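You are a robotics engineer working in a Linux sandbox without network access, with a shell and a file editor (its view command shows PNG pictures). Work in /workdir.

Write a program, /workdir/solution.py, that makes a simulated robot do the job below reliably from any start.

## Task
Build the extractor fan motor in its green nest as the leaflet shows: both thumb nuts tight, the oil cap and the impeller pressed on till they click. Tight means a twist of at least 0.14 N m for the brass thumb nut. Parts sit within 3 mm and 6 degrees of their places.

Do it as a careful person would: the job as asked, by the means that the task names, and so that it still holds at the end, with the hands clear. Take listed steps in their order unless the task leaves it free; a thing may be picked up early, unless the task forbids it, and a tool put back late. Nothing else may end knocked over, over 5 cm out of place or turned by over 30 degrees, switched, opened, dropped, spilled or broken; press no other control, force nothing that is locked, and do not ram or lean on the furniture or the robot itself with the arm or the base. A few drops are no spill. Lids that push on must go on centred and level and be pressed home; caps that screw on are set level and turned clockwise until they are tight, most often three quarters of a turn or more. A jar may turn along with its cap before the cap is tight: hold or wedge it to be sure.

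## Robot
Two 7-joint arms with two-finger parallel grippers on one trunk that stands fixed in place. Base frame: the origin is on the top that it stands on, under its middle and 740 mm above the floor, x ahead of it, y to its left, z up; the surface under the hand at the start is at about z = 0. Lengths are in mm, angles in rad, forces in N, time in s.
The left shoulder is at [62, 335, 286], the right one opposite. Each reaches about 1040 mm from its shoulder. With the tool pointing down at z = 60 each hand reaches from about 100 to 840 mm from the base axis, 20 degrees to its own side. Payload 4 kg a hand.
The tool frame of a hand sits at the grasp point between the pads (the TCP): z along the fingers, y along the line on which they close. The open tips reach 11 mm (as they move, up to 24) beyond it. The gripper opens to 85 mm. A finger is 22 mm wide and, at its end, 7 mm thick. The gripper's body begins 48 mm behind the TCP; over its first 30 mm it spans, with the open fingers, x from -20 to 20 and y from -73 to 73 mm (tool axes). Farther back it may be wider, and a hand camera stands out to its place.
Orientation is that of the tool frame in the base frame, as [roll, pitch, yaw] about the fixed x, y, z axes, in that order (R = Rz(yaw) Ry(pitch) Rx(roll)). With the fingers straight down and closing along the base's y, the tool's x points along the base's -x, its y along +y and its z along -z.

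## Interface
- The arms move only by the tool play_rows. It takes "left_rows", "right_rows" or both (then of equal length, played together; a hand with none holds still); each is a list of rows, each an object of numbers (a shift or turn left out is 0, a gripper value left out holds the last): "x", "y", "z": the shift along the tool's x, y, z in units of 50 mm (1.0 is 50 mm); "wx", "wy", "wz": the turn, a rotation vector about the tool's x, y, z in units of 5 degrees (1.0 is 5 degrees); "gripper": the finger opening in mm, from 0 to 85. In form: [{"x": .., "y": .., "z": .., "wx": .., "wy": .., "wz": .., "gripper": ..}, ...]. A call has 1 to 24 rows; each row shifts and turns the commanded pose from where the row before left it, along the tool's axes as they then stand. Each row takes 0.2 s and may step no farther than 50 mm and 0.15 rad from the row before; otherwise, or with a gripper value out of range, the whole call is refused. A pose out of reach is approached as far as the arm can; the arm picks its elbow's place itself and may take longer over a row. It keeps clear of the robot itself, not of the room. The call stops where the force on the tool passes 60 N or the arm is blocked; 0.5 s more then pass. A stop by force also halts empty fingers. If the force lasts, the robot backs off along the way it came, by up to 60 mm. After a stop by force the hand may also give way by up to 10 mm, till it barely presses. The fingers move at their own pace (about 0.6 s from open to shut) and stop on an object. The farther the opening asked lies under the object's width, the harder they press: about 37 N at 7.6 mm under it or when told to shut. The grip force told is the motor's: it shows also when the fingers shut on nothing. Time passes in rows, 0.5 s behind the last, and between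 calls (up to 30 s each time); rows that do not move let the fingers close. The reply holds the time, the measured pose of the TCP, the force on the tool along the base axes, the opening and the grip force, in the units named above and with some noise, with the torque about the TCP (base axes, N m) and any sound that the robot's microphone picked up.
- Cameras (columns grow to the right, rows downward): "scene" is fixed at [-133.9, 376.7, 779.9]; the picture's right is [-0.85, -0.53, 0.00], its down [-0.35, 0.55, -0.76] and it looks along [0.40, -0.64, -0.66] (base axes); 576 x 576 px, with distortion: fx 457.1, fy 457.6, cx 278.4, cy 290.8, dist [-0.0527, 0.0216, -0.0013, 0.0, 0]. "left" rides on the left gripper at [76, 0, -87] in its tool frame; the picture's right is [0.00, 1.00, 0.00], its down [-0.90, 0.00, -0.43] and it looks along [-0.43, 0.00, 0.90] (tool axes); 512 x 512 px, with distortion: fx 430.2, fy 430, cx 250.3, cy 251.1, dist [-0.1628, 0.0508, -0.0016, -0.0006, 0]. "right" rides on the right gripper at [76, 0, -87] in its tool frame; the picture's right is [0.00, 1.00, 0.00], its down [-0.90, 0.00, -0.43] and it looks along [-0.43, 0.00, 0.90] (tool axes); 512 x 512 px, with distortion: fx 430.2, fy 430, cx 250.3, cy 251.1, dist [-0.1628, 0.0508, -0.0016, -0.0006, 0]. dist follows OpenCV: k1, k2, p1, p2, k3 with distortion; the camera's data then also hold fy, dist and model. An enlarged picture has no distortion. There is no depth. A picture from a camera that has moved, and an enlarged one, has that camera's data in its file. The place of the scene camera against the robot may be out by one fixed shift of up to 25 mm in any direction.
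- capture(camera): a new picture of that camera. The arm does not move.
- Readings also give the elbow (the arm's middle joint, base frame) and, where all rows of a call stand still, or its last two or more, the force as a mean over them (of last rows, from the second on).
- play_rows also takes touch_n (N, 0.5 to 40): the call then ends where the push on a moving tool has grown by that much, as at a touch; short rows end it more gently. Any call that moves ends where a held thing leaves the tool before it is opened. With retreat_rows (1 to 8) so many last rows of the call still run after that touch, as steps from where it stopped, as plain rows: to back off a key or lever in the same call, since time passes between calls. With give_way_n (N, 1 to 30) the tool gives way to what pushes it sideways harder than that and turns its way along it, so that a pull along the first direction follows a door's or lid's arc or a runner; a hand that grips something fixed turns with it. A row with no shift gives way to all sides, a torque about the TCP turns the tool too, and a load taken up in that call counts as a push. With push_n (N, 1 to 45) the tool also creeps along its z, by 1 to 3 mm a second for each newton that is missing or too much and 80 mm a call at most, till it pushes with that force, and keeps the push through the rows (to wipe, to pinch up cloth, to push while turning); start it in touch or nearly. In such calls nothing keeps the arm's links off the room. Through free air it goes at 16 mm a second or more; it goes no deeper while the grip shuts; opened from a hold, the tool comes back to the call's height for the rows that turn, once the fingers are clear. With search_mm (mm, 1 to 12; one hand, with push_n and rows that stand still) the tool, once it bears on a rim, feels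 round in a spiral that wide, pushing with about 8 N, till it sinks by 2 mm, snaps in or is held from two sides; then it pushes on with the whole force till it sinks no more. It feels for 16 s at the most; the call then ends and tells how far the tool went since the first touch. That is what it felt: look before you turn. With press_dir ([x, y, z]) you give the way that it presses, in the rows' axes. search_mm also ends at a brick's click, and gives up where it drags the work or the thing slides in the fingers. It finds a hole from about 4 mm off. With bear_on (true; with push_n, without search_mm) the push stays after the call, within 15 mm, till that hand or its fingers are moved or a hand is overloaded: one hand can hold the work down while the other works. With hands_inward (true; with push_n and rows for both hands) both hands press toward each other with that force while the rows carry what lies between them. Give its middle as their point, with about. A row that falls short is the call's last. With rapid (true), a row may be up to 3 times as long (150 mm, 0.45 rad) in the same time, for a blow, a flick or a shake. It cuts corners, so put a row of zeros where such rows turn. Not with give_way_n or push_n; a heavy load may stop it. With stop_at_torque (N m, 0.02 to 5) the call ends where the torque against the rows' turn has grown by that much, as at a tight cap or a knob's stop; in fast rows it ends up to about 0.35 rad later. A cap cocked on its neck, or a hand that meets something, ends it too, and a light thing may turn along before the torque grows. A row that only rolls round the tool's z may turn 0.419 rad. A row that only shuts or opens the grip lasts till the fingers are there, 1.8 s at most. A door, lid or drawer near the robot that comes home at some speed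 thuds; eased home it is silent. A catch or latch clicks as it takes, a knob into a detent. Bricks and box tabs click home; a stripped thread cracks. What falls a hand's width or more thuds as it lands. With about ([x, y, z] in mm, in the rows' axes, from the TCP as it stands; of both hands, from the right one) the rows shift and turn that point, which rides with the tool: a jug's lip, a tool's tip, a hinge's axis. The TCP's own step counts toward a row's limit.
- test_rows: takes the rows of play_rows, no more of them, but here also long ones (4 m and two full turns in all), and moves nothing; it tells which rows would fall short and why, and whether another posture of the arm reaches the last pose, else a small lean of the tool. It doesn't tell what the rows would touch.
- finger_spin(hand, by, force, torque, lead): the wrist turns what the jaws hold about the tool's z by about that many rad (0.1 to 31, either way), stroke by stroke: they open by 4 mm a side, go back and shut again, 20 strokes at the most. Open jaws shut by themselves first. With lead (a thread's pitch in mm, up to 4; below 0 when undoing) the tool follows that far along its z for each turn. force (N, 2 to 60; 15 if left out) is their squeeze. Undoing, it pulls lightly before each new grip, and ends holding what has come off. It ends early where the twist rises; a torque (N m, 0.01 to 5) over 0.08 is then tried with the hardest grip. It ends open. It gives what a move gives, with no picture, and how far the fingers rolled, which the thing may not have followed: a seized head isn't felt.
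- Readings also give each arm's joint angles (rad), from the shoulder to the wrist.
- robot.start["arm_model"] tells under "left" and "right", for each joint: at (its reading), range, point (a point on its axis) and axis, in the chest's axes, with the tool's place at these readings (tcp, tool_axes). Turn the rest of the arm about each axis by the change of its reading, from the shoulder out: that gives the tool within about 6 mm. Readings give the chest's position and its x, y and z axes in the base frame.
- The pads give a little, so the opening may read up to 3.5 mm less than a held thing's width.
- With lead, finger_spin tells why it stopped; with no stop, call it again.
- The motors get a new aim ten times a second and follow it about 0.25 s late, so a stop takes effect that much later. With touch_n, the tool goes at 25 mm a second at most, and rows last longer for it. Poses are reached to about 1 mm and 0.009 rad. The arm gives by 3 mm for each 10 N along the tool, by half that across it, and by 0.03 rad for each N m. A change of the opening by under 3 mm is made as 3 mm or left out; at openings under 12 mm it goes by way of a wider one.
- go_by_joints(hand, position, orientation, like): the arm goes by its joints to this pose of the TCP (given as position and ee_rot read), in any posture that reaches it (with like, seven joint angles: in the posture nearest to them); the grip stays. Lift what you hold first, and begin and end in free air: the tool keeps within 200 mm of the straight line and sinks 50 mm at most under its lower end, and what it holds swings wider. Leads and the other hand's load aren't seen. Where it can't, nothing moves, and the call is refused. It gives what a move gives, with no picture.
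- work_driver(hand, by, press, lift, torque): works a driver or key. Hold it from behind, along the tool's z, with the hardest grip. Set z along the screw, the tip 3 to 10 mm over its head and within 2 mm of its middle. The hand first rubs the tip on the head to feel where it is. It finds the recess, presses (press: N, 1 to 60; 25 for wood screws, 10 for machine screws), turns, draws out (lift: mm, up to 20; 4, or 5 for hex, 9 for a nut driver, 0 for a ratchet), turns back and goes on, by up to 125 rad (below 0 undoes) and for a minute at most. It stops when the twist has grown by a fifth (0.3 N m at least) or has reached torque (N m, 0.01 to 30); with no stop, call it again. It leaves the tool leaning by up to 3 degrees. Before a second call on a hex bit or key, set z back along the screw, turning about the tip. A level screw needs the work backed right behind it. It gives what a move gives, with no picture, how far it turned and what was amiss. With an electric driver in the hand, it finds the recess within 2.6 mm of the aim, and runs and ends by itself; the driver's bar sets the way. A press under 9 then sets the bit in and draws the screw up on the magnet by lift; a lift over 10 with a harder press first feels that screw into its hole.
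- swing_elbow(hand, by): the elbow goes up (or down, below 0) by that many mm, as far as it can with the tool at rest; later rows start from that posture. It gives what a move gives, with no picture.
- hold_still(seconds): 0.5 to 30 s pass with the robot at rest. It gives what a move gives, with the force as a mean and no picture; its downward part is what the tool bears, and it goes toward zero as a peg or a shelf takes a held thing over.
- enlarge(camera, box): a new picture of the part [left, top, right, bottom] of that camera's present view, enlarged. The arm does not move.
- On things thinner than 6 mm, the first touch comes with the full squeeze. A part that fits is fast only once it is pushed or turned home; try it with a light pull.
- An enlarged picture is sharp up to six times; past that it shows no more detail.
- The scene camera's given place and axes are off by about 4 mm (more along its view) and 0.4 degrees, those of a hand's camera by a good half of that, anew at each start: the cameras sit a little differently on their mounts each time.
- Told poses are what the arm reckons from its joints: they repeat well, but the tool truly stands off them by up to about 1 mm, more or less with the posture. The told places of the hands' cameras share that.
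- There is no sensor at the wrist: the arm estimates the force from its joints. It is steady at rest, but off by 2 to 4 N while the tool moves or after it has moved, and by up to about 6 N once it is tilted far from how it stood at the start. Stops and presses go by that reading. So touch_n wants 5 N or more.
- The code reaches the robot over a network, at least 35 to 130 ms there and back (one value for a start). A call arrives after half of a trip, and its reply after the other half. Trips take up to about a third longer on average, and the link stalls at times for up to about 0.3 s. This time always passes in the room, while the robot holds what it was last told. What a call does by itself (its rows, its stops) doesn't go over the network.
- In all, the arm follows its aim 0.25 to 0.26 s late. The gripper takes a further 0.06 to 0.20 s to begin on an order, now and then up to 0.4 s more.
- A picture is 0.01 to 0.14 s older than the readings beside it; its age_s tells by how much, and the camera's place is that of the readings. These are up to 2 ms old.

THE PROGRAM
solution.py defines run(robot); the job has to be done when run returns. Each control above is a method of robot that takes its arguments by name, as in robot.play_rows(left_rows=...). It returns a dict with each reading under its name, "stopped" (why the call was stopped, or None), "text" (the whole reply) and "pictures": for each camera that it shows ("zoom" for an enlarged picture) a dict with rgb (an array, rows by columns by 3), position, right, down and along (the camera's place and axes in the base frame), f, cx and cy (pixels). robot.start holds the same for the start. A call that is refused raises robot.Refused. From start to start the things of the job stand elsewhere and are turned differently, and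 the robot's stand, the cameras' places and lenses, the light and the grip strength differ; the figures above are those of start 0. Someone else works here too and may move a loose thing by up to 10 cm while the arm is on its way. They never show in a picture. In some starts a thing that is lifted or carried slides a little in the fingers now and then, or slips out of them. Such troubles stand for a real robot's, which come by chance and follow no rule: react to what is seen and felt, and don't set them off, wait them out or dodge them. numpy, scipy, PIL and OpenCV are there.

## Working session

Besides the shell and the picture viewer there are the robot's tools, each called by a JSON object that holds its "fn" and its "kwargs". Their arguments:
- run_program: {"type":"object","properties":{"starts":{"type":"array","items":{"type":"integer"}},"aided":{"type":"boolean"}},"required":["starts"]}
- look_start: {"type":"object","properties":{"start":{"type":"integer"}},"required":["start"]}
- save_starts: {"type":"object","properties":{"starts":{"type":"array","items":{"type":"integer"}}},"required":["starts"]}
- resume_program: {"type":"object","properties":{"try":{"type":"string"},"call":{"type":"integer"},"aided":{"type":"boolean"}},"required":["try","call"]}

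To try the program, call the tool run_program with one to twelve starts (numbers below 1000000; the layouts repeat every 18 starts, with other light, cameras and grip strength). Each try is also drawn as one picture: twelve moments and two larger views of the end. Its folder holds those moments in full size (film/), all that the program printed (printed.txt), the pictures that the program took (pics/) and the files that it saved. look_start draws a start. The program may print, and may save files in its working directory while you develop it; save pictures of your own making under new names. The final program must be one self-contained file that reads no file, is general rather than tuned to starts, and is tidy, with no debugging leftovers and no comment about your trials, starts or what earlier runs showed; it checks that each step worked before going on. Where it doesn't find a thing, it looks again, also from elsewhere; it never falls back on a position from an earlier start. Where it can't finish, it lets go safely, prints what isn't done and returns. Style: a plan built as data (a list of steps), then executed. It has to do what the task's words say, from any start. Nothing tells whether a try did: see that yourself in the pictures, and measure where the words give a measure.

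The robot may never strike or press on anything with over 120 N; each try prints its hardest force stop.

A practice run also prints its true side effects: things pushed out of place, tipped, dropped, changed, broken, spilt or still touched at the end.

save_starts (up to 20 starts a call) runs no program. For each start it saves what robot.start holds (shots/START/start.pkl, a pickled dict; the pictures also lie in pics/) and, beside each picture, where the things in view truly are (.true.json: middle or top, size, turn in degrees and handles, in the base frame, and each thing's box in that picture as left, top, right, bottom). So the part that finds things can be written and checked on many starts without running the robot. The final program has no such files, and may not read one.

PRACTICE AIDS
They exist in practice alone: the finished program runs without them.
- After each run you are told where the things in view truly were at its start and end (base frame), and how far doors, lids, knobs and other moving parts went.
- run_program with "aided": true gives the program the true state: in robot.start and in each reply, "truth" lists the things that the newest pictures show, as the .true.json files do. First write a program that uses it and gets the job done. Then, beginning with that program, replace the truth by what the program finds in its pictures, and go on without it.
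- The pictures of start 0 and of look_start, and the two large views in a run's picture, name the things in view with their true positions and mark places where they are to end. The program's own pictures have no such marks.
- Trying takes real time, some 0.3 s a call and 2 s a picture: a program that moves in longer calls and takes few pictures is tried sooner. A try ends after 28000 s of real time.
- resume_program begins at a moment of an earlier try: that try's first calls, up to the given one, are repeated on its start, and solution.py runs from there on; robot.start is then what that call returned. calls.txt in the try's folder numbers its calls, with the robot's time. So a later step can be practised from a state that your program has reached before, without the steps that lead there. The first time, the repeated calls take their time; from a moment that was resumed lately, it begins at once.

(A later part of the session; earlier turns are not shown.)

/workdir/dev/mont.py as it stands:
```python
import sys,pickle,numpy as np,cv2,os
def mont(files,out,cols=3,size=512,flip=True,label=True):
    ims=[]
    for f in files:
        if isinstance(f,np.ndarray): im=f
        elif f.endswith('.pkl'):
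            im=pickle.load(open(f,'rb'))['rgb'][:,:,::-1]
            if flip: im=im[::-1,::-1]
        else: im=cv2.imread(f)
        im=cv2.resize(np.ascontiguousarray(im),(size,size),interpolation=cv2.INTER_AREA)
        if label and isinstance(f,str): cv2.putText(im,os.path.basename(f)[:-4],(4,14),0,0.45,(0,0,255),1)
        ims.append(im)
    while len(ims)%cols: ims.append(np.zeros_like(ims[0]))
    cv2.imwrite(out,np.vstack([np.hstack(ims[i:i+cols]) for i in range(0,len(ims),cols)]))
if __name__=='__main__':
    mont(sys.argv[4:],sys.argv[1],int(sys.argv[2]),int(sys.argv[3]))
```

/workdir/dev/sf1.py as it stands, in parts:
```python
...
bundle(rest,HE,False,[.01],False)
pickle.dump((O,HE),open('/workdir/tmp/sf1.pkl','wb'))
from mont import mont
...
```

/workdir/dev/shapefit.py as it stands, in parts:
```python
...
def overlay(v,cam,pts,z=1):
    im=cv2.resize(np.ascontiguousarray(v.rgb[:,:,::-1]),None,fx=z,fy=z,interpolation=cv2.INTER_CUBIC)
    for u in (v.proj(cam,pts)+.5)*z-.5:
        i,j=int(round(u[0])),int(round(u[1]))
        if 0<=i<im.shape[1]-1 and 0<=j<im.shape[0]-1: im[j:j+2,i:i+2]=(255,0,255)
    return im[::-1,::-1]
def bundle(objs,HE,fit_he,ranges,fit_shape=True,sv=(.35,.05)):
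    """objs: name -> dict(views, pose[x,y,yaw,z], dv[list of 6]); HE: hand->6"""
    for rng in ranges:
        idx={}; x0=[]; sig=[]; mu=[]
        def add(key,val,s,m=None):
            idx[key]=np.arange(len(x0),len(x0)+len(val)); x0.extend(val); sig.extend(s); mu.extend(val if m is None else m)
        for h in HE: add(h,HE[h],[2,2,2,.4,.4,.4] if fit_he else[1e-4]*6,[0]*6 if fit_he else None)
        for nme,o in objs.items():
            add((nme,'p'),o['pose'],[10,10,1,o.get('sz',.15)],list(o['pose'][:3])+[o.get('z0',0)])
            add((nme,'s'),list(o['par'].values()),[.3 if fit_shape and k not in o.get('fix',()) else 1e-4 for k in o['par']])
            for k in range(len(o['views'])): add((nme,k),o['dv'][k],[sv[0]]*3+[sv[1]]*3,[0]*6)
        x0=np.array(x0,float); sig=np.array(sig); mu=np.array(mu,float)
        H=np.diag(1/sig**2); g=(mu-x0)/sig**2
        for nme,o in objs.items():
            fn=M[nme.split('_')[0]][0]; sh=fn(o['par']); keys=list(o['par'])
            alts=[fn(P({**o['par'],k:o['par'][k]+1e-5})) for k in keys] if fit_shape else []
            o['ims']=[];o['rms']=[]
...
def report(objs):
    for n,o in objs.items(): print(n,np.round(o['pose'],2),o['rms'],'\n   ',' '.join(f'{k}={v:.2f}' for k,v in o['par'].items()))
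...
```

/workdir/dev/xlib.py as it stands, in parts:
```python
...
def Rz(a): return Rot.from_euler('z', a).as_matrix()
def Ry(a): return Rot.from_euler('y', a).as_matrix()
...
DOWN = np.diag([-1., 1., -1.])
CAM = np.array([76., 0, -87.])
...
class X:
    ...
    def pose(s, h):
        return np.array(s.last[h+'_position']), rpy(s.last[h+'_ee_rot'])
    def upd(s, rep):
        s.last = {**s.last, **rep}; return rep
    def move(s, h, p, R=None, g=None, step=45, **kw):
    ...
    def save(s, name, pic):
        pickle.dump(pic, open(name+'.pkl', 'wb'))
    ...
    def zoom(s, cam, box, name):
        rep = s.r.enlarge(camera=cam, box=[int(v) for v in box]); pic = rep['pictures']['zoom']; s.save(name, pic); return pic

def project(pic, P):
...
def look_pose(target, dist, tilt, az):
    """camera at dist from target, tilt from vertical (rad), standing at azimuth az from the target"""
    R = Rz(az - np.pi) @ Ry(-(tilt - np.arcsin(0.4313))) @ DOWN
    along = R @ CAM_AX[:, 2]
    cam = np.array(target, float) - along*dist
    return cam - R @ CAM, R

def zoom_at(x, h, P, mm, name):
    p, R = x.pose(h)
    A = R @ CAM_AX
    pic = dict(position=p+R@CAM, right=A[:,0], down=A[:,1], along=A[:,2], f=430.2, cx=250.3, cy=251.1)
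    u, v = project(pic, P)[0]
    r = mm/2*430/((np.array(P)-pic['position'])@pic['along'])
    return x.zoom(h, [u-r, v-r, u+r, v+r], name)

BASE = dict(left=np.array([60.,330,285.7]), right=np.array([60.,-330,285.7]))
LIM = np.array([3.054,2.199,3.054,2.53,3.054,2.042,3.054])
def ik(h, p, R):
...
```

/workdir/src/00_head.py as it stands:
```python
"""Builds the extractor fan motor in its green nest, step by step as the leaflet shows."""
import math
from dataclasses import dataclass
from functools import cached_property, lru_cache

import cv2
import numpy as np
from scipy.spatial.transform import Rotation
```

View /workdir/tmp/m.png

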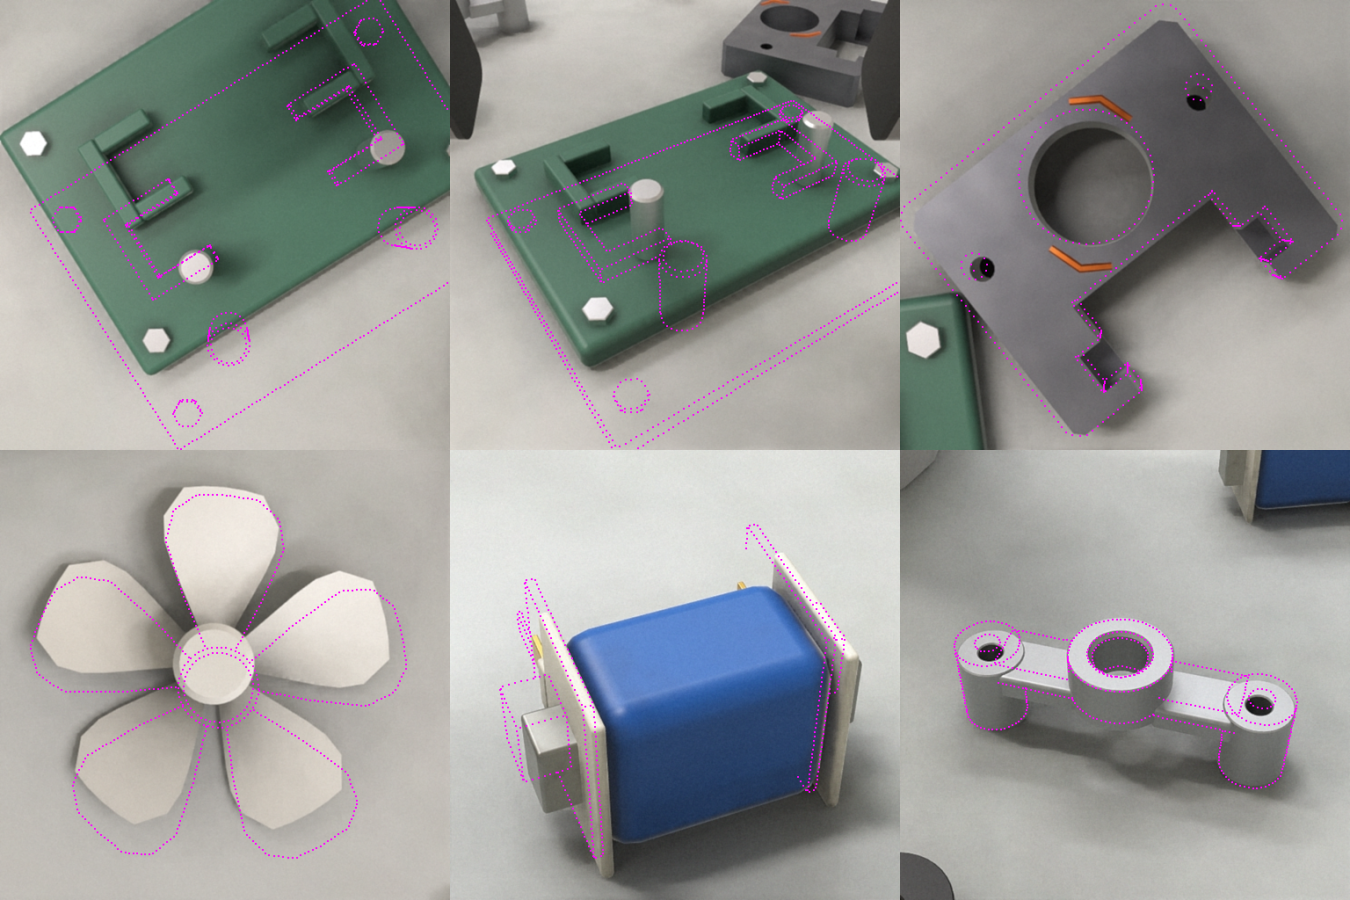

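```bash
cd /workdir/dev; sed -i "s/add((nme,'p'),o\['pose'\],\[10,10,1,o.get('sz',.15)\],list(o\['pose'\]\[:3\])+\[o.get('z0',0)\])/add((nme,'p'),o['pose'],[o.get('sxy',10)]*2+[1,o.get('sz',.1)],list(o.get('xy',o['pose'][:2]))+[o['pose'][2],o.get('z0',0)])/" shapefit.py
cat > sf2.py <<'EOF'
from shapefit import *
O,HE=pickle.load(open('/workdir/tmp/sf1.pkl','rb'))
HE=dict(left=[0]*6,right=[0]*6)
for k,xy in dict(bush=(345,81),spacer=(344,-300),felt=(380,-34),nut=(432,-258),cap=(236,-223),bridge=(170,-193),rotor=(499,-333),bracket=(230,68)).items(): O[k].update(xy=xy,sxy=.3); O[k]['pose'][:2]=xy
O['bridge']['par'].update(h=20,a0=14,a1=20,z0=15,r=7.5)
R={k:O[k] for k in('bush','spacer','felt','nut','cap','bridge')}
for o in R.values(): o['dv']=[[0]*6 for v in o['views']]
bundle(R,HE,True,[25,25,20,20,15,15,10,10,7,7,5,5,3,3],False)
print({h:np.round(v,2) for h,v in HE.items()})
O['nest']['pose'][:2]=(328,-158);O['nest']['par'].update(pr=5,X=64,bx=55)
O['imp']['pose'][:2]=(466,7)
rest={k:O[k] for k in O if k not in R}
bundle(rest,HE,False,[15,15,15,12,12,10,10,8,8,6,6,4,4],False)
bundle(O,HE,True,[6,6,5,5,4,4,3,3,3,2,2,2,2,1.5,1.5,1.5],True)
print({h:np.round(v,2) for h,v in HE.items()})
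report(O)
pickle.dump((O,HE),open('/workdir/tmp/sf2.pkl','wb'))
from mont import mont
mont([overlay(*O[n]['ims'][k]) for n,k in[('nest',0),('nest',1),('core',2),('imp',1),('coil',0),('bridge',1),('bracket',2),('rotor',1),('nut',1)]],'/workdir/tmp/m.png',3,512)
EOF
time python3 sf2.py
```

```text
{'left': array([-1.02,  1.75, -2.13, -0.45,  0.29,  0.11]), 'right': array([ 0.02,  1.64,  2.44,  0.86, -0.45, -0.21])}
{'left': array([-0.83,  2.52,  1.25, -0.35,  0.19,  0.15]), 'right': array([-0.91, -0.06, -3.09,  0.03,  0.05, -0.48])}
nest [ 3.2640e+02 -1.5591e+02 -1.5700e+00  2.0000e-02] [(0.55, 0.59), (0.68, 0.68), (0.69, 0.54)] 
    X=66.04 Y0=-33.25 Y1=58.90 H=8.41 f=0.58 px=32.64 py=35.72 pr=4.91 ph=33.60 pc=-0.03 wi=9.72 wo=14.78 xi=40.21 xo=45.60 xs=22.20 wh=16.11 bx=57.29 by0=-24.47 by1=49.66 br=4.47 bh=11.52
bracket [ 2.3098e+02  6.7880e+01  3.1400e+00 -3.0000e-02] [(0.68, 0.66), (0.7, 0.65), (0.66, 0.68)] 
    X=38.95 Y=8.67 H=8.56 g=8.46 h0=-0.00 R=8.71 Rh=11.52 ri=7.24 rc=7.18 sx=31.48 cr=6.82 ch=25.31 cc=0.75 sr=2.35 sh=71.72 st=1.55 sc=1.34
core [ 2.7081e+02 -5.3140e+01 -1.0300e+00 -4.0000e-02] [(0.58, 0.69), (0.38, 0.73), (0.5, 0.69)] 
    X=38.40 Y0=-19.57 Y1=44.32 c=2.15 H=15.65 ux=20.62 uy=19.77 R=14.19 hx=31.51 hr=2.67 s0=29.58 s1=39.31 sx=26.48 sz=4.00
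bush [ 3.4578e+02  8.0680e+01 -5.0000e-02  2.0000e-02] [(0.41, 0.75), (0.51, 0.73), (0.54, 0.72)] 
    R=8.86 H=16.19 c=0.29 r=5.80 h=8.58 b=3.19 bc=4.40 bz=1.21 c0=0.00
spacer [ 3.4475e+02 -3.0028e+02  1.0000e-02 -1.0000e-02] [(0.25, 0.74), (0.61, 0.73)] 
    R=5.91 H=9.10 c=0.30 b=3.24 bc=4.10 bz=0.79 z0=-0.85
felt [ 3.8098e+02 -3.4060e+01  1.0000e-02 -0.0000e+00] [(0.21, 0.73), (0.62, 0.67), (0.64, 0.67)] 
    R=8.67 H=7.43 c=0.00 b=3.36 bc=4.21 bz=0.49 z0=-0.04
nut [ 4.3301e+02 -2.5860e+02 -3.0000e-02 -0.0000e+00] [(0.63, 0.66), (0.54, 0.73), (0.54, 0.69)] 
    R=9.83 H=19.26 c=0.00 Rt=8.60 r=5.95 h=8.07 b=2.80 bc=2.80 bz=-0.00 z0=0.17
rotor [ 4.9972e+02 -3.3355e+02  2.0000e-02  2.0000e-02] [(0.32, 0.73), (0.62, 0.61), (0.65, 0.65)] 
    r=2.96 c=0.03 z0=19.39 z1=35.85 R=13.20 Re=13.21 ze=35.88 Rt=13.13 zt=36.73 H=94.86
imp [467.06   5.52  -2.93   0.  ] [(0.59, 0.72), (0.71, 0.65), (0.72, 0.69)] 
    R=8.88 H=21.98 c=-0.03 g=12.29 x0=7.29 y0=-3.22 z0=2.44 x1=20.26 y1=-9.87 z1=1.56 x2=31.59 y2=-14.09 z2=1.88 x3=39.18 y3=-10.00 z3=3.73 x4=40.78 y4=-7.99 z4=4.39 x5=41.49 y5=-0.06 z5=6.51 x6=40.88 y6=7.64 z6=8.37 x7=39.73 y7=10.10 z7=9.24 x8=31.69 y8=14.39 z8=10.75 x9=21.09 y9=10.64 z9=11.57 x10=7.15 y10=3.69 z10=10.93
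cap [ 2.3574e+02 -2.2252e+02  3.0000e-02  0.0000e+00] [(0.85, 0.33), (0.89, 0.28), (0.72, 0.7)] 
    R=11.90 H=21.24 c=0.28 b=3.47 bc=3.64 bz=0.28 z0=3.21
bridge [ 1.7058e+02 -1.9235e+02  1.5100e+00 -3.0000e-02] [(0.66, 0.73), (0.45, 0.73), (0.61, 0.71)] 
    sx=31.25 r=7.64 h=18.66 b=2.87 R=11.55 z0=13.95 z1=26.61 B=7.23 Bc=7.15 w=6.26 a0=11.85 a1=18.01
coil [  57.   -156.3     1.91   -0.  ] [(0.94, 0.53), (0.94, 0.55)] 
    xi=17.37 xo=19.30 w=12.80 H=33.98 bx=25.53 bw=4.38 b0=10.74 b1=23.25 ww=12.00 w0=3.00 w1=31.00 ty=23.45 t0=14.38 t1=19.41 wx=17.00
real	0m12.521s
user	0m23.977s
sys	0m0.519s
```

View /workdir/tmp/m.png

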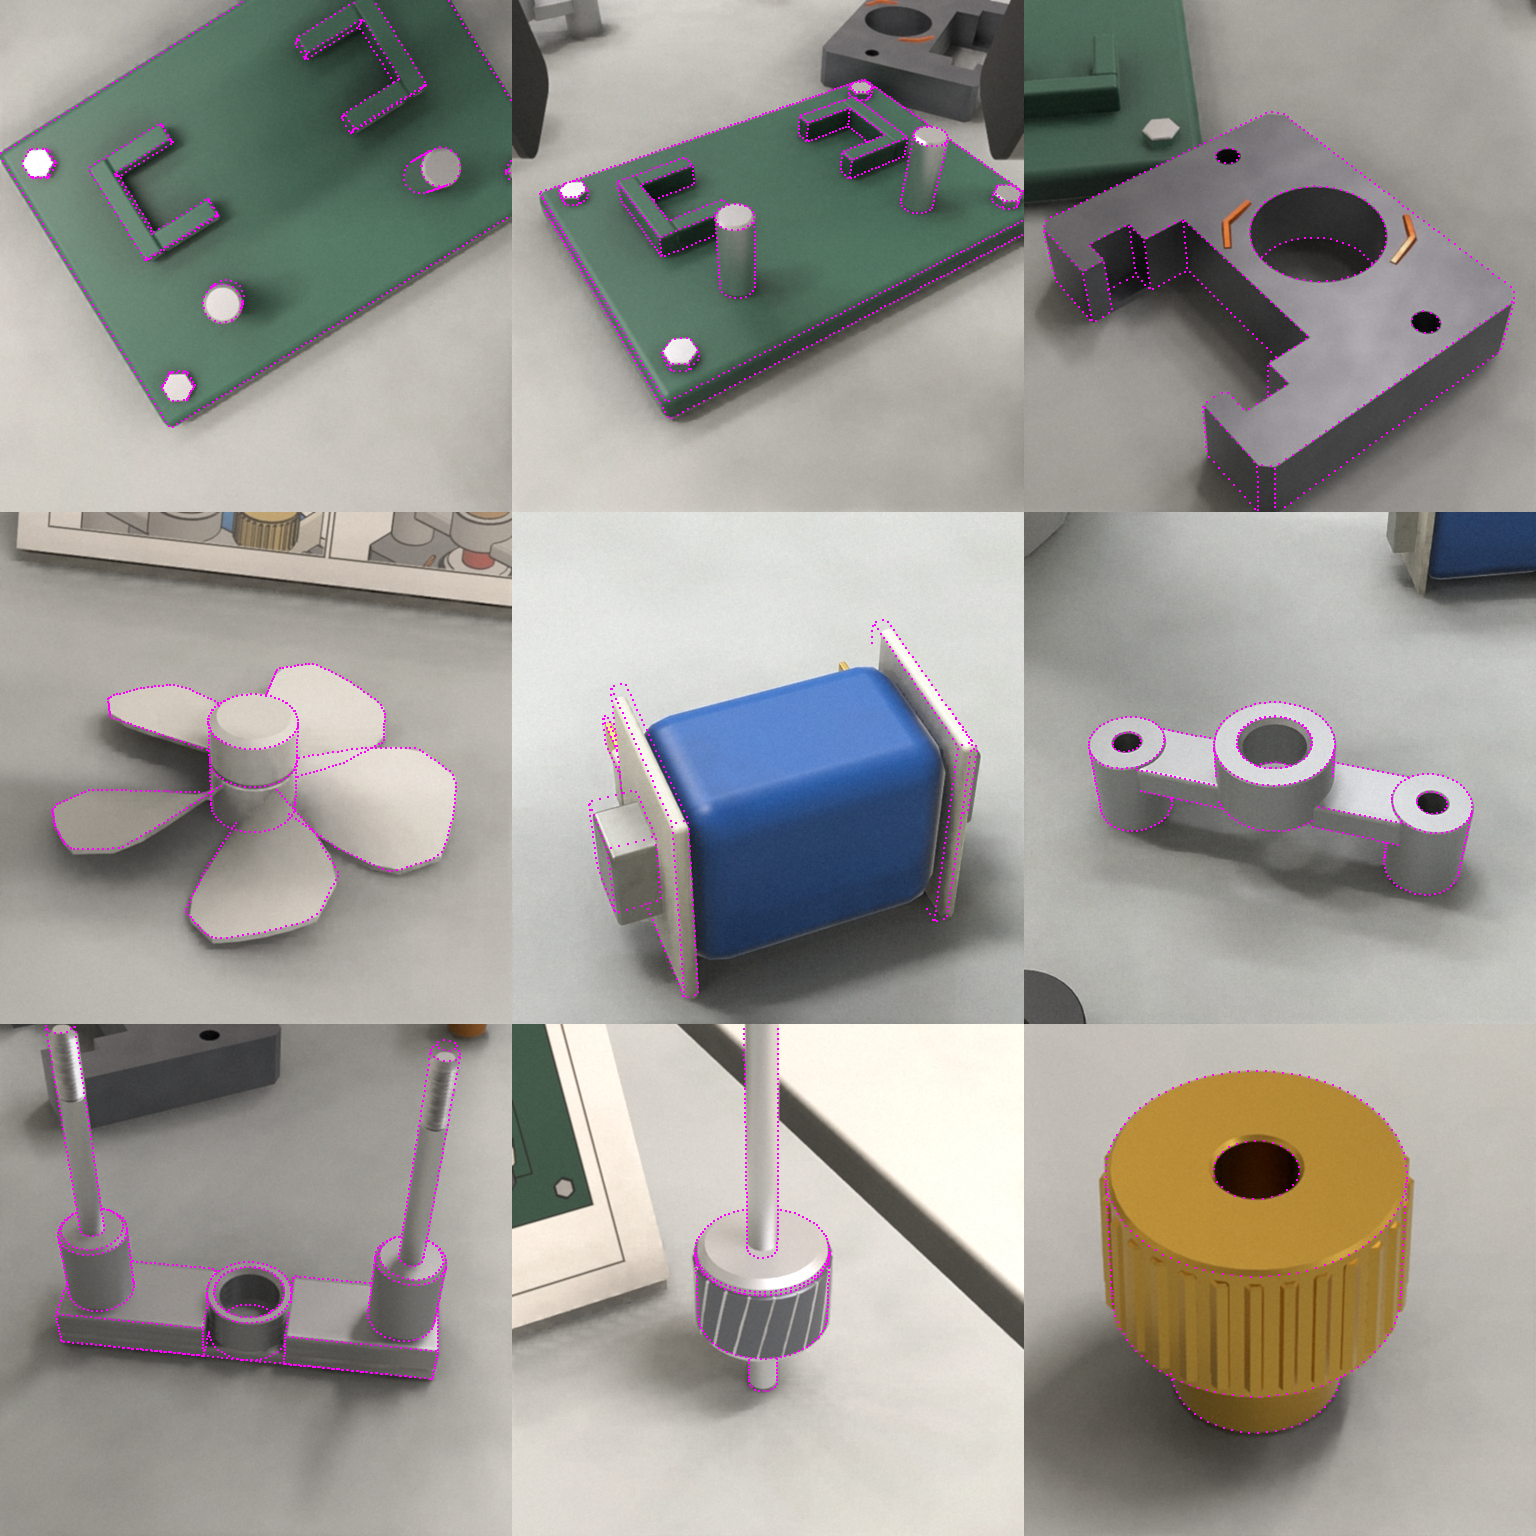

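```bash
cd /workdir; cat >> dev/xlib.py <<'EOF'

def rows_for(p0,R0,way,g=None,step=48,ang=0.145):
    rows=[]
    for p,R in way:
        rv = Rot.from_matrix(R0.T @ R).as_rotvec()
        n = max(1, int(np.ceil(np.linalg.norm(p-p0)/step)), int(np.ceil(np.linalg.norm(rv)/ang)))
        for i in range(n):
            Ri = R0 @ Rot.from_rotvec(rv*i/n).as_matrix()
            d = Ri.T @ (p-p0)/n/50; w = np.degrees(rv/n)/5
            row = {k: float(v) for k, v in zip(('x','y','z','wx','wy','wz'),(*d,*w))}
            if g is not None: row['gripper']=g
            rows.append(row)
        p0,R0=np.array(p,float),R
    return rows
def play(x,h,way,g=None,**kw):
    rows=rows_for(*x.pose(h),way,g)
    for i in range(0,len(rows),24):
        rep=x.upd(x.r.play_rows(**{h+'_rows':rows[i:i+24]},**kw))
        if rep['stopped']: print('stopped',rep['stopped']); break
    return rep
def fk(h,q):
    s=1 if h=='right' else -1
    A=Rz(s*q[0])@Ry(q[1]); e=BASE[h]+420.8*A[:,2]
    A=A@Rz(-s*q[2])@Ry(q[3]); w=e+314.3*A[:,2]
    A=A@Rz(-s*q[4])@Ry(q[5])@Rz(-s*q[6]+np.pi)
    return w+309.5*A[:,2],A
def ikf(h,p,R):
    global LIM
    L=LIM; LIM=LIM+10; q=ik(h,p,R); LIM=L; return q
def trav(x,h,p,R,safe=170,g=None):
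    p=np.array(p,float); p0,R0=x.pose(h)
    assert ik(h,p,R) is not None,(h,p)
    a=np.array([p0[0],p0[1],max(p0[2],safe)]); b=np.array([p[0],p[1],max(p[2],safe)])
    qa,qb=ikf(h,a,R0),ikf(h,b,R)
    q7=x.last[h+'_joint angles'][6]; qa[6]+=2*np.pi*round((q7-qa[6])/2/np.pi)
    pts=[fk(h,qa+(qb-qa)*t) for t in np.linspace(0,1,41)]
    n=int(np.ceil(max(max(np.linalg.norm(u[0]-v[0])/47,np.linalg.norm(Rot.from_matrix(u[1].T@v[1]).as_rotvec())/.14) for u,v in zip(pts,pts[1:]))*40))
    way=[fk(h,qa+(qb-qa)*t) for t in np.linspace(0,1,n+1)[1:-1]]+[(b,R)]
    if a[2]>p0[2]+1: way=[(a,R0)]+way
    if b[2]>p[2]: way+=[(p,R)]
    t=time.time(); t0=x.last['t']
    rep=play(x,h,way,g); x.dt=(round(time.time()-t,1),round(rep['t']-t0,1))
    x.err=np.round(np.array(rep[h+'_position'])-p,1)
    x.dq=np.round(np.array(rep[h+'_joint angles'])-ik(h,p,R),2)
    return rep
def grip(x,h,g,n=1): return x.upd(x.r.play_rows(**{h+'_rows':[dict(gripper=g)]*n}))
EOF
cat > dev/e4.py <<'EOF'
def run(robot):
    x = X(robot)
    trav(x,'left',[380,330,300],Rz(np.pi*.5)@DOWN); print(x.dt,x.err,x.dq)
    P=np.array([380,-150,250.]); R=Rz(np.pi/2)@DOWN
    trav(x,'right',P,R); print(x.dt,x.err,x.dq)
    for k in range(3):
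        r=x.upd(robot.play_rows(right_rows=[dict(x=0)])); print('zero',r['right_position'],r['right_ee_rot'],r['right_ft_force'])
    for d in [dict(x=.004),dict(x=.004),dict(x=-.004),dict(y=.004),dict(y=-.004),dict(z=.004),dict(z=-.004),dict(x=.2),dict(x=-.2),dict(z=.2),dict(z=-.2)]:
        r=x.upd(robot.play_rows(right_rows=[d])); print(d,r['right_position'],r['right_ee_rot'],r['right_ft_force'])
    r=x.upd(robot.hold_still(seconds=1)); print('still',r['right_position'],r['right_ee_rot'],r['right_ft_force'])
    C=P+[0,0,35]
    p,RL=look_pose(C,300,np.radians(88),np.radians(90))
    print(p,ik('left',p,RL))
    try:
        trav(x,'left',p,RL); print(x.dt,x.err,x.dq)
    except AssertionError:
        RL=Rz(np.radians(-90))@Ry(np.radians(-88-25.5))@Rz(np.pi)@DOWN
        print('alt')
    for g in (85,60,40,24,12,0):
        r=grip(x,'right',g); print(g,r['right_grip_width'],r['right_gripper_force'],r['t'])
        pic=zoom_at(x,'left',C,190,f'side{g}'); pic['tool']=x.pose('right'); pic['w']=r['right_grip_width']; x.save(f'side{g}',pic)
        pic=x.zoom('right',[0,0,512,512],f'own{g}'); pic['tool']=x.pose('right'); pic['w']=r['right_grip_width']; x.save(f'own{g}',pic)
    print({k:v for k,v in pic.items() if k!='rgb'})
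    for k,a in enumerate((90,)):
        x.move('right',P,Rz(np.radians(a))@R)
        pic=zoom_at(x,'left',C+[0,0,40],280,f'turn{k}'); pic['tool']=x.pose('right'); x.save(f'turn{k}',pic)
EOF
cat dev/xlib.py dev/e4.py > solution.py
```

```text
(no output)
```

{"fn": "run_program", "kwargs": {"starts": [0], "aided": true}}

```text
start 0: the program ran to its end; ended at 37 s after 39 calls; force stops 0; side effects: none; picture: runs/006_start0/film.png
truly, at the start (base frame, mm): studded bracket middle [230.0, 68.0, 36.0], turned 180.0 degrees; bronze bush middle [345.0, 81.0, 9.0], turned 72.0 degrees; stator core middle [280.0, -47.0, 8.0], turned -59.0 degrees; field coil middle [50.0, -160.0, 17.0], turned 110.0 degrees; small cage rotor middle [499.0, -333.0, 48.0], turned -114.0 degrees; shaft spacer middle [344.0, -300.0, 5.0], turned 107.0 degrees; bridge bracket middle [170.0, -193.0, 14.0], turned 86.0 degrees; bronze bush middle [178.0, -66.0, 9.0], turned 2.0 degrees; felt oil ring middle [380.0, -34.0, 4.0], turned 169.0 degrees; brass thumb nut middle [267.0, -268.0, 10.0], turned 167.0 degrees; brass thumb nut middle [432.0, -258.0, 10.0], turned 49.0 degrees; oil cap middle [236.0, -223.0, 10.0], turned -115.0 degrees; impeller middle [464.0, 6.0, 12.0], turned -167.0 degrees; extractor motor leaflet middle [642.0, -124.0, 133.0], turned -93.0 degrees; rotor block middle [470.0, -105.0, 10.0], turned -90.0 degrees; yellow duster middle [471.0, -728.0, 21.0], its own corners [[562.0, -643.0, 1.0], [478.0, -707.0, 2.0], [534.0, -849.0, 1.0], [363.0, -685.0, 1.0]], 25% lying open
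truly, at the end (base frame, mm): studded bracket middle [230.0, 68.0, 36.0], turned 180.0 degrees; bronze bush middle [345.0, 81.0, 9.0], turned 72.0 degrees; stator core middle [280.0, -47.0, 8.0], turned -59.0 degrees; field coil middle [50.0, -160.0, 17.0], turned 110.0 degrees; small cage rotor middle [499.0, -333.0, 48.0], turned -114.0 degrees; shaft spacer middle [344.0, -300.0, 5.0], turned 107.0 degrees; bridge bracket middle [170.0, -193.0, 14.0], turned 86.0 degrees; bronze bush middle [178.0, -66.0, 9.0], turned 2.0 degrees; felt oil ring middle [380.0, -34.0, 4.0], turned 169.0 degrees; brass thumb nut middle [267.0, -268.0, 10.0], turned 167.0 degrees; brass thumb nut middle [432.0, -258.0, 10.0], turned 49.0 degrees; oil cap middle [236.0, -223.0, 10.0], turned -115.0 degrees; impeller middle [464.0, 6.0, 12.0], turned -167.0 degrees; rotor block middle [470.0, -105.0, 10.0], turned -90.0 degrees; extractor motor leaflet middle [642.0, -124.0, 133.0], turned -93.0 degrees; domed wire guard middle [355.0, 227.0, 30.0], turned -90.0 degrees
(2.3, 3.0) [-0.6  0.2  0. ] [ 0.01 -0.    0.02  0.    0.   -0.    0.  ]
(2.1, 3.2) [-0.6  0.4  0. ] [ 0.26 -0.    0.32  0.01 -0.07 -0.    0.08]
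zero [379.8, -150.1, 249.9] [-3.138, 0.0, -1.574] [0.5, 0.8, 1.2]
zero [379.8, -150.1, 249.9] [-3.138, 0.0, -1.574] [0.4, 0.8, 1.3]
zero [379.8, -150.1, 249.9] [-3.138, 0.0, -1.574] [0.5, 0.7, 1.2]
{'x': 0.004} [379.8, -150.1, 249.9] [-3.138, 0.0, -1.574] [0.5, 0.7, 1.3]
{'x': 0.004} [379.8, -150.1, 249.9] [-3.138, 0.0, -1.574] [0.5, 0.8, 1.3]
{'x': -0.004} [379.8, -150.1, 249.9] [-3.138, 0.0, -1.574] [0.5, 0.8, 1.3]
{'y': 0.004} [379.8, -150.1, 249.9] [-3.138, 0.0, -1.574] [0.5, 0.7, 1.3]
{'y': -0.004} [379.8, -150.1, 249.9] [-3.138, 0.0, -1.574] [0.5, 0.8, 1.3]
{'z': 0.004} [379.8, -150.1, 249.9] [-3.138, 0.0, -1.574] [0.5, 0.7, 1.3]
{'z': -0.004} [379.8, -150.1, 249.9] [-3.138, 0.0, -1.574] [0.5, 0.8, 1.3]
{'x': 0.2} [379.7, -160.3, 249.6] [-3.138, 0.002, -1.574] [-0.5, 0.7, 1.2]
{'x': -0.2} [379.3, -150.2, 249.7] [-3.138, 0.0, -1.574] [-0.4, -0.1, 1.5]
{'z': 0.2} [379.7, -150.1, 240.2] [-3.138, 0.0, -1.574] [-0.3, 0.2, 1.1]
{'z': -0.2} [379.1, -150.6, 249.9] [-3.138, 0.0, -1.574] [-0.2, 0.0, 0.4]
still [379.2, -150.6, 250.0] [-3.138, 0.0, -1.574] [-0.1, 0.2, 0.4]
[380.          37.52835888 322.61119933] [ 0.05639897  0.24943107  0.          2.13169622 -1.26178394  1.19226854
 -0.83394692]
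(3.9, 6.5) [0.2 0.5 0.1] [ 0.05  0.    0.07  0.   -0.    0.02  0.01]
85 85.1 0.0 26.4
60 59.9 0.1 28.1
40 40.0 0.0 29.6
24 24.1 0.0 30.8
12 12.0 0.0 32.1
0 0.0 27.5 33.3
{'position': array([ 380. , -226.9,  336.8]), 'right': array([-1.    , -0.0064, -0.0036]), 'down': array([-0.0073,  0.9018,  0.4321]), 'along': array([ 5.000e-04,  4.321e-01, -9.019e-01]), 'f': 383.5, 'cx': 249.2, 'cy': 249.3, 'age_s': 0.041, 'tool': (array([ 379.2, -150.6,  250. ]), array([[ 4.79630841e-03, -9.99982044e-01,  3.59260454e-03],
       [-9.99988498e-01, -4.79627745e-03,  1.72314375e-05],
       [ 2.16840434e-19, -3.59264586e-03, -9.99993546e-01]])), 'w': 0.0}
```

```bash
cd /workdir/runs/006_start0; python3 - <<'EOF'
import sys; sys.path.insert(0,'../../dev')
from mont import *; from xlib import *
ims=[]
for n in ['side85','side40','side12','turn0']:
    d=pickle.load(open(n+'.pkl','rb')); im=np.ascontiguousarray(d['rgb'][:,:,::-1]); p,R=d['tool']
    im=(255*(im/255.)**.6).astype(np.uint8)
    a=np.array([0,1,0]) if n!='turn0' else np.array([1,0,0]); z=np.array([0,0,1])
    for k in range(-100,101,20):
        for A,B in [(a*k+z*-140,a*k+z*40),(a*-100+z*(k-40),a*100+z*(k-40))]:
            u=project(d,[p+R@A,p+R@B]); c=(0,0,255) if (k==0 and A[2]!=B[2]) or (k==40 and A[2]==B[2]) else (0,200,255)
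            cv2.line(im,tuple(np.int32(u[0])),tuple(np.int32(u[1])),c,1)
    ims.append(im[::-1,::-1] if d['down'][2]>0 else im)
for n in ['own85','own12']:
    d=pickle.load(open(n+'.pkl','rb')); ims.append((255*(d['rgb'][:,:,::-1]/255.)**.6).astype(np.uint8))
mont(ims,'../../tmp/m.png',3,512)
EOF
```

```text
(no output)
```

View /workdir/tmp/m.png

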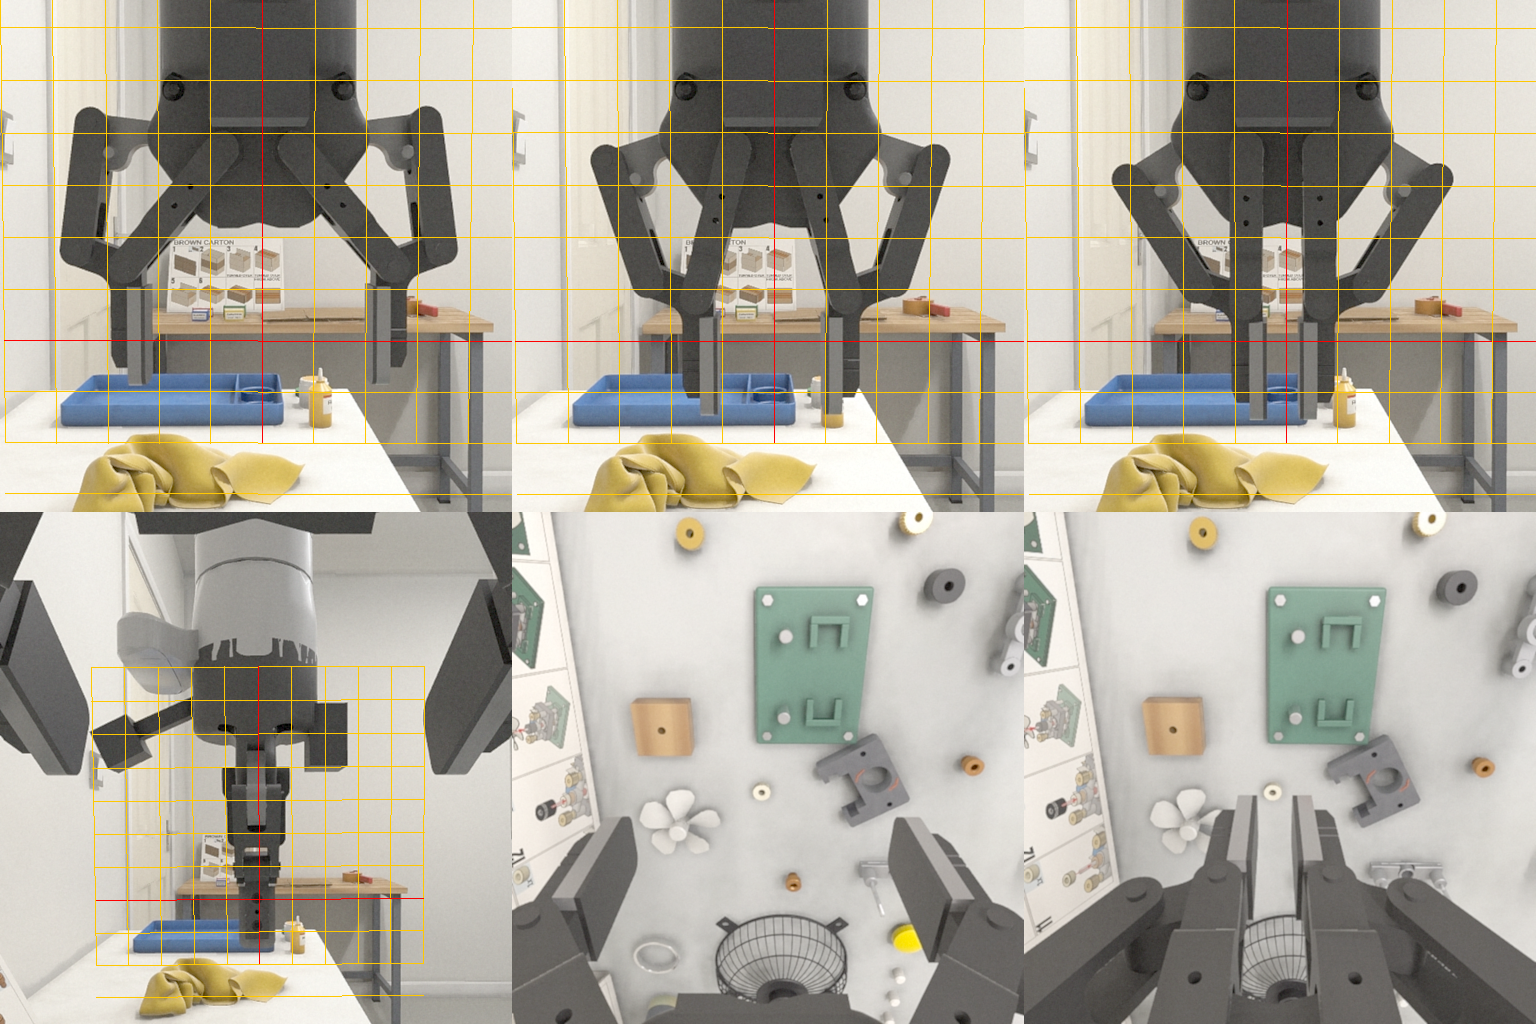

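```bash
cd /workdir; python3 - <<'EOF'
import json,numpy as np
blk={0:(470,-105),1:(470,-105),2:(520,-155),3:(520,-155),4:(520,-155),5:(520,-355),6:(520,-255),7:(520,-255),8:(470,-105),9:(470,-105),10:(470,-505),11:(470,-305),12:(520,-155),13:(520,-255),14:(520,-155),15:(470,-105),16:(520,-255),17:(520,-155)}
A=[]
for s in range(18):
    seen={}
    for c in ['scene','left','right']:
        for th in json.load(open(f'shots/{s}/pics/000_{c}.true.json'))['things']: seen[(th['name'],tuple(th['centre']))]=th
    for (n,c),th in seen.items():
        if any(k in n for k in('bracket','bush','stator','coil','cage','spacer','felt','nut','oil cap','impeller')): A.append(np.array(c[:2])-blk[s]+(144,51))
A=np.array(A); print(A.min(0),A.max(0),np.percentile(A,[2,98],axis=0))
EOF
cat > dev/e5.py <<'EOF'
def run(robot):
    x = X(robot)
    trav(x,'left',[300,560,350],Rz(np.pi*1.2)@DOWN)
    N=np.array([326,-156,10.])
    k=10
    for d,tilt,az in [(300,25.5,150),(200,25.5,110),(170,45,70),(300,0,60),(170,25.5,20),(300,45,0),(200,10,-30),(170,45,-60),(300,25.5,-100),(170,25.5,-130)]:
        p,R=look_pose(N+[12,0,0],d,np.radians(tilt),np.radians(az))
        if ik('right',p,R) is None: print('skip',d,tilt,az); continue
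        trav(x,'right',p,R,safe=130); print(k,x.dt,x.err,x.dq)
        zoom_at(x,'right',N+[12,0,0],150,f'nest{k}'); k+=1
    for k in range(8):
        r=x.upd(robot.play_rows(right_rows=[dict(x=.004)])); print(r['right_position'],end='')
    T = dict(bracket=([230,68,33],105),bush=([345,81,9],34),core=([280,-47,10],105),felt=([380,-34,4],30),imp=([466,6,12],105),nut=([432,-258,10],36),rotor=([499,-333,48],105), spacer=([344,-300,5],28),cap=([236,-223,10],42),bridge=([170,-193,14],100),coil=([50,-160,17],72))
    for name,(P,mm) in T.items():
        az0 = np.arctan2(P[1]+330, P[0]-60); k=10
        for d,tilt,dazs in [(150,35,(100,70,40)),(170,60,(-60,-100,0,-30)),(150,30,(-140,-100,-60,-30))]:
            if mm>60: d+=60
            if name=='rotor': d+=20
            for daz in dazs:
                p,R=look_pose(P,d,np.radians(tilt),az0+np.radians(daz))
                cam=p+R@CAM
                if ik('right',p,R) is None or ik('right',[p[0],p[1],max(p[2],140)],R) is None or cam[0]>560 or np.hypot(*cam[:2])<130 or np.hypot(*p[:2])<130: continue
                trav(x,'right',p,R,safe=140); print(name,k,x.dt,x.err,x.dq)
                try: zoom_at(x,'right',P,mm,f'{name}{k}'); k+=1
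                except Exception as e: print(e)
                break
EOF
cat dev/xlib.py dev/e5.py > solution.py
```

```text
[-281. -212.] [207. 272.] [[-254.2 -188.6]
 [ 175.   241.4]]
```

{"fn": "run_program", "kwargs": {"starts": [0], "aided": true}}

```text
start 0: the program ran to its end; ended at 204 s after 99 calls; force stops 0; side effects: none; picture: runs/007_start0/film.png
truly, at the start (base frame, mm): studded bracket middle [230.0, 68.0, 36.0], turned 180.0 degrees; bronze bush middle [345.0, 81.0, 9.0], turned 72.0 degrees; stator core middle [280.0, -47.0, 8.0], turned -59.0 degrees; field coil middle [50.0, -160.0, 17.0], turned 110.0 degrees; small cage rotor middle [499.0, -333.0, 48.0], turned -114.0 degrees; shaft spacer middle [344.0, -300.0, 5.0], turned 107.0 degrees; bridge bracket middle [170.0, -193.0, 14.0], turned 86.0 degrees; bronze bush middle [178.0, -66.0, 9.0], turned 2.0 degrees; felt oil ring middle [380.0, -34.0, 4.0], turned 169.0 degrees; brass thumb nut middle [267.0, -268.0, 10.0], turned 167.0 degrees; brass thumb nut middle [432.0, -258.0, 10.0], turned 49.0 degrees; oil cap middle [236.0, -223.0, 10.0], turned -115.0 degrees; impeller middle [464.0, 6.0, 12.0], turned -167.0 degrees; extractor motor leaflet middle [642.0, -124.0, 133.0], turned -93.0 degrees; rotor block middle [470.0, -105.0, 10.0], turned -90.0 degrees; yellow duster middle [471.0, -728.0, 21.0], its own corners [[562.0, -643.0, 1.0], [478.0, -707.0, 2.0], [534.0, -849.0, 1.0], [363.0, -685.0, 1.0]], 25% lying open
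truly, at the end (base frame, mm): studded bracket middle [230.0, 68.0, 36.0], turned 180.0 degrees; bronze bush middle [291.0, 94.0, 9.0], turned 70.0 degrees; stator core middle [280.0, -47.0, 8.0], turned -59.0 degrees; field coil middle [50.0, -160.0, 17.0], turned 110.0 degrees; small cage rotor middle [499.0, -333.0, 48.0], turned -114.0 degrees; bridge bracket middle [170.0, -193.0, 14.0], turned 86.0 degrees; bronze bush middle [178.0, -66.0, 9.0], turned 2.0 degrees; felt oil ring middle [380.0, -34.0, 4.0], turned 169.0 degrees; impeller middle [464.0, 6.0, 12.0], turned -167.0 degrees; centre cap middle [200.0, 170.0, 10.0], turned -90.0 degrees; rotor block middle [470.0, -105.0, 10.0], turned -90.0 degrees; domed wire guard middle [355.0, 227.0, 30.0], turned -90.0 degrees
9  0.01 -0.27  0.17  0.3 ]
18 (1.1, 2.5) [-0.4  0.7 -0.3] [ 0.95  0.05  1.1   0.03 -0.21  0.01  0.28]
19 (0.8, 2.0) [-0.5 -1.2  0.2] [ 0.64  0.13  0.89  0.02 -0.74  0.19  0.78]
[339.2, -155.0, 76.2][339.2, -154.9, 76.2][339.2, -155.0, 76.2][339.2, -154.9, 76.2][338.4, -155.6, 76.2][338.4, -155.7, 76.2][338.4, -155.7, 76.2][338.4, -155.7, 76.2]bracket 10 (4.2, 9.5) [-0.4 -1.2  0.4] [-0.21  0.02 -0.29 -0.01  0.18  0.05 -0.16]
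bracket 11 (2.5, 5.5) [1.  0.5 0.1] [ 0.1   0.    0.21  0.01 -0.13  0.04  0.1 ]
bracket 12 (1.6, 3.8) [-0.6 -0.4  1.3] [ 0.51  0.06  0.72  0.02 -0.46  0.11  0.45]
bush 10 (3.9, 7.7) [ 0.1  0.  -0.9] [-0.1   0.01 -0.15 -0.01  0.15  0.03 -0.11]
bush 11 (3.4, 6.6) [0.1 0.3 1.2] [ 0.1  -0.    0.22  0.01 -0.16  0.05  0.1 ]
bush 12 (1.8, 4.1) [ 1.1 -0.4 -0.6] [ 0.4   0.08  0.66  0.02 -0.64  0.16  0.53]
core 10 (3.6, 8.0) [-1.1 -0.1  0.5] [-0.12  0.01 -0.15 -0.    0.1   0.02 -0.1 ]
core 11 (2.3, 5.6) [-0.2 -0.8  0.3] [ 0.2   0.02  0.36  0.01 -0.21  0.09  0.2 ]
core 12 (1.8, 3.7) [ 0.1  0.6 -0.1] [ 0.63  0.08  0.83  0.02 -0.54  0.13  0.58]
felt 10 (3.8, 8.2) [-0.2 -0.5 -1.4] [-0.01  0.   -0.01  0.    0.02  0.   -0.02]
felt 11 (3.4, 6.6) [0.7 0.2 0.4] [ 0.2   0.02  0.38  0.01 -0.26  0.12  0.21]
felt 12 (1.9, 4.1) [-0.8 -0.6 -0.2] [ 0.54  0.13  0.82  0.02 -0.79  0.25  0.72]
imp 10 (4.0, 8.1) [-0.   0.9 -0.2] [-0.02  0.   -0.03  0.    0.03  0.   -0.02]
imp 11 (3.8, 7.9) [-0.3 -0.8 -0.8] [ 0.53  0.14  0.9   0.03 -0.71  0.22  0.58]
nut 10 (3.5, 7.4) [0.7 0.3 1.4] [ 0.11 -0.    0.16 -0.   -0.18 -0.01  0.18]
nut 11 (2.8, 6.7) [-0.9 -0.3  0.1] [ 0.34  0.06  0.57  0.02 -0.34  0.19  0.32]
nut 12 (1.8, 4.0) [0.8 0.4 0.2] [ 0.69  0.22  1.03  0.03 -0.94  0.4   0.92]
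rotor 10 (3.8, 7.5) [0.3 0.5 0.1] [ 0.18  0.01  0.26  0.   -0.14 -0.01  0.14]
rotor 11 (2.9, 6.6) [-0.6  0.  -0.1] [ 0.5   0.11  0.81  0.03 -0.37  0.33  0.34]
rotor 12 (1.0, 2.3) [ 0.3  0.1 -0.5] [ 0.83  0.29  1.3   0.04 -0.74  0.3   0.75]
spacer 10 (3.4, 8.4) [-1.  -0.   0.6] [ 0.24  0.01  0.31  0.   -0.45 -0.03  0.47]
spacer 11 (2.7, 6.5) [-0.1 -0.2 -0.3] [ 0.49  0.13  0.76  0.02 -0.4   0.3   0.47]
spacer 12 (1.7, 4.1) [ 0.2 -0.4  0. ] [ 0.85  0.34  1.28  0.03 -1.02  0.64  1.14]
cap 10 (1.9, 4.7) [0.  0.1 0.4] [ 0.48  0.1   0.7   0.02 -0.34  0.24  0.46]
bridge 10 (2.2, 4.6) [-0.3  0.2 -0.7] [ 0.29  0.    0.33  0.01 -0.1  -0.01  0.13]
bridge 11 (1.6, 3.9) [ 0.8 -0.1 -0.4] [ 0.47  0.09  0.67  0.01 -0.28  0.17  0.4 ]
coil 10 (1.1, 2.4) [-1.3  0.4  0.2] [ 0.33  0.03  0.45  0.01 -0.19  0.08  0.25]
```

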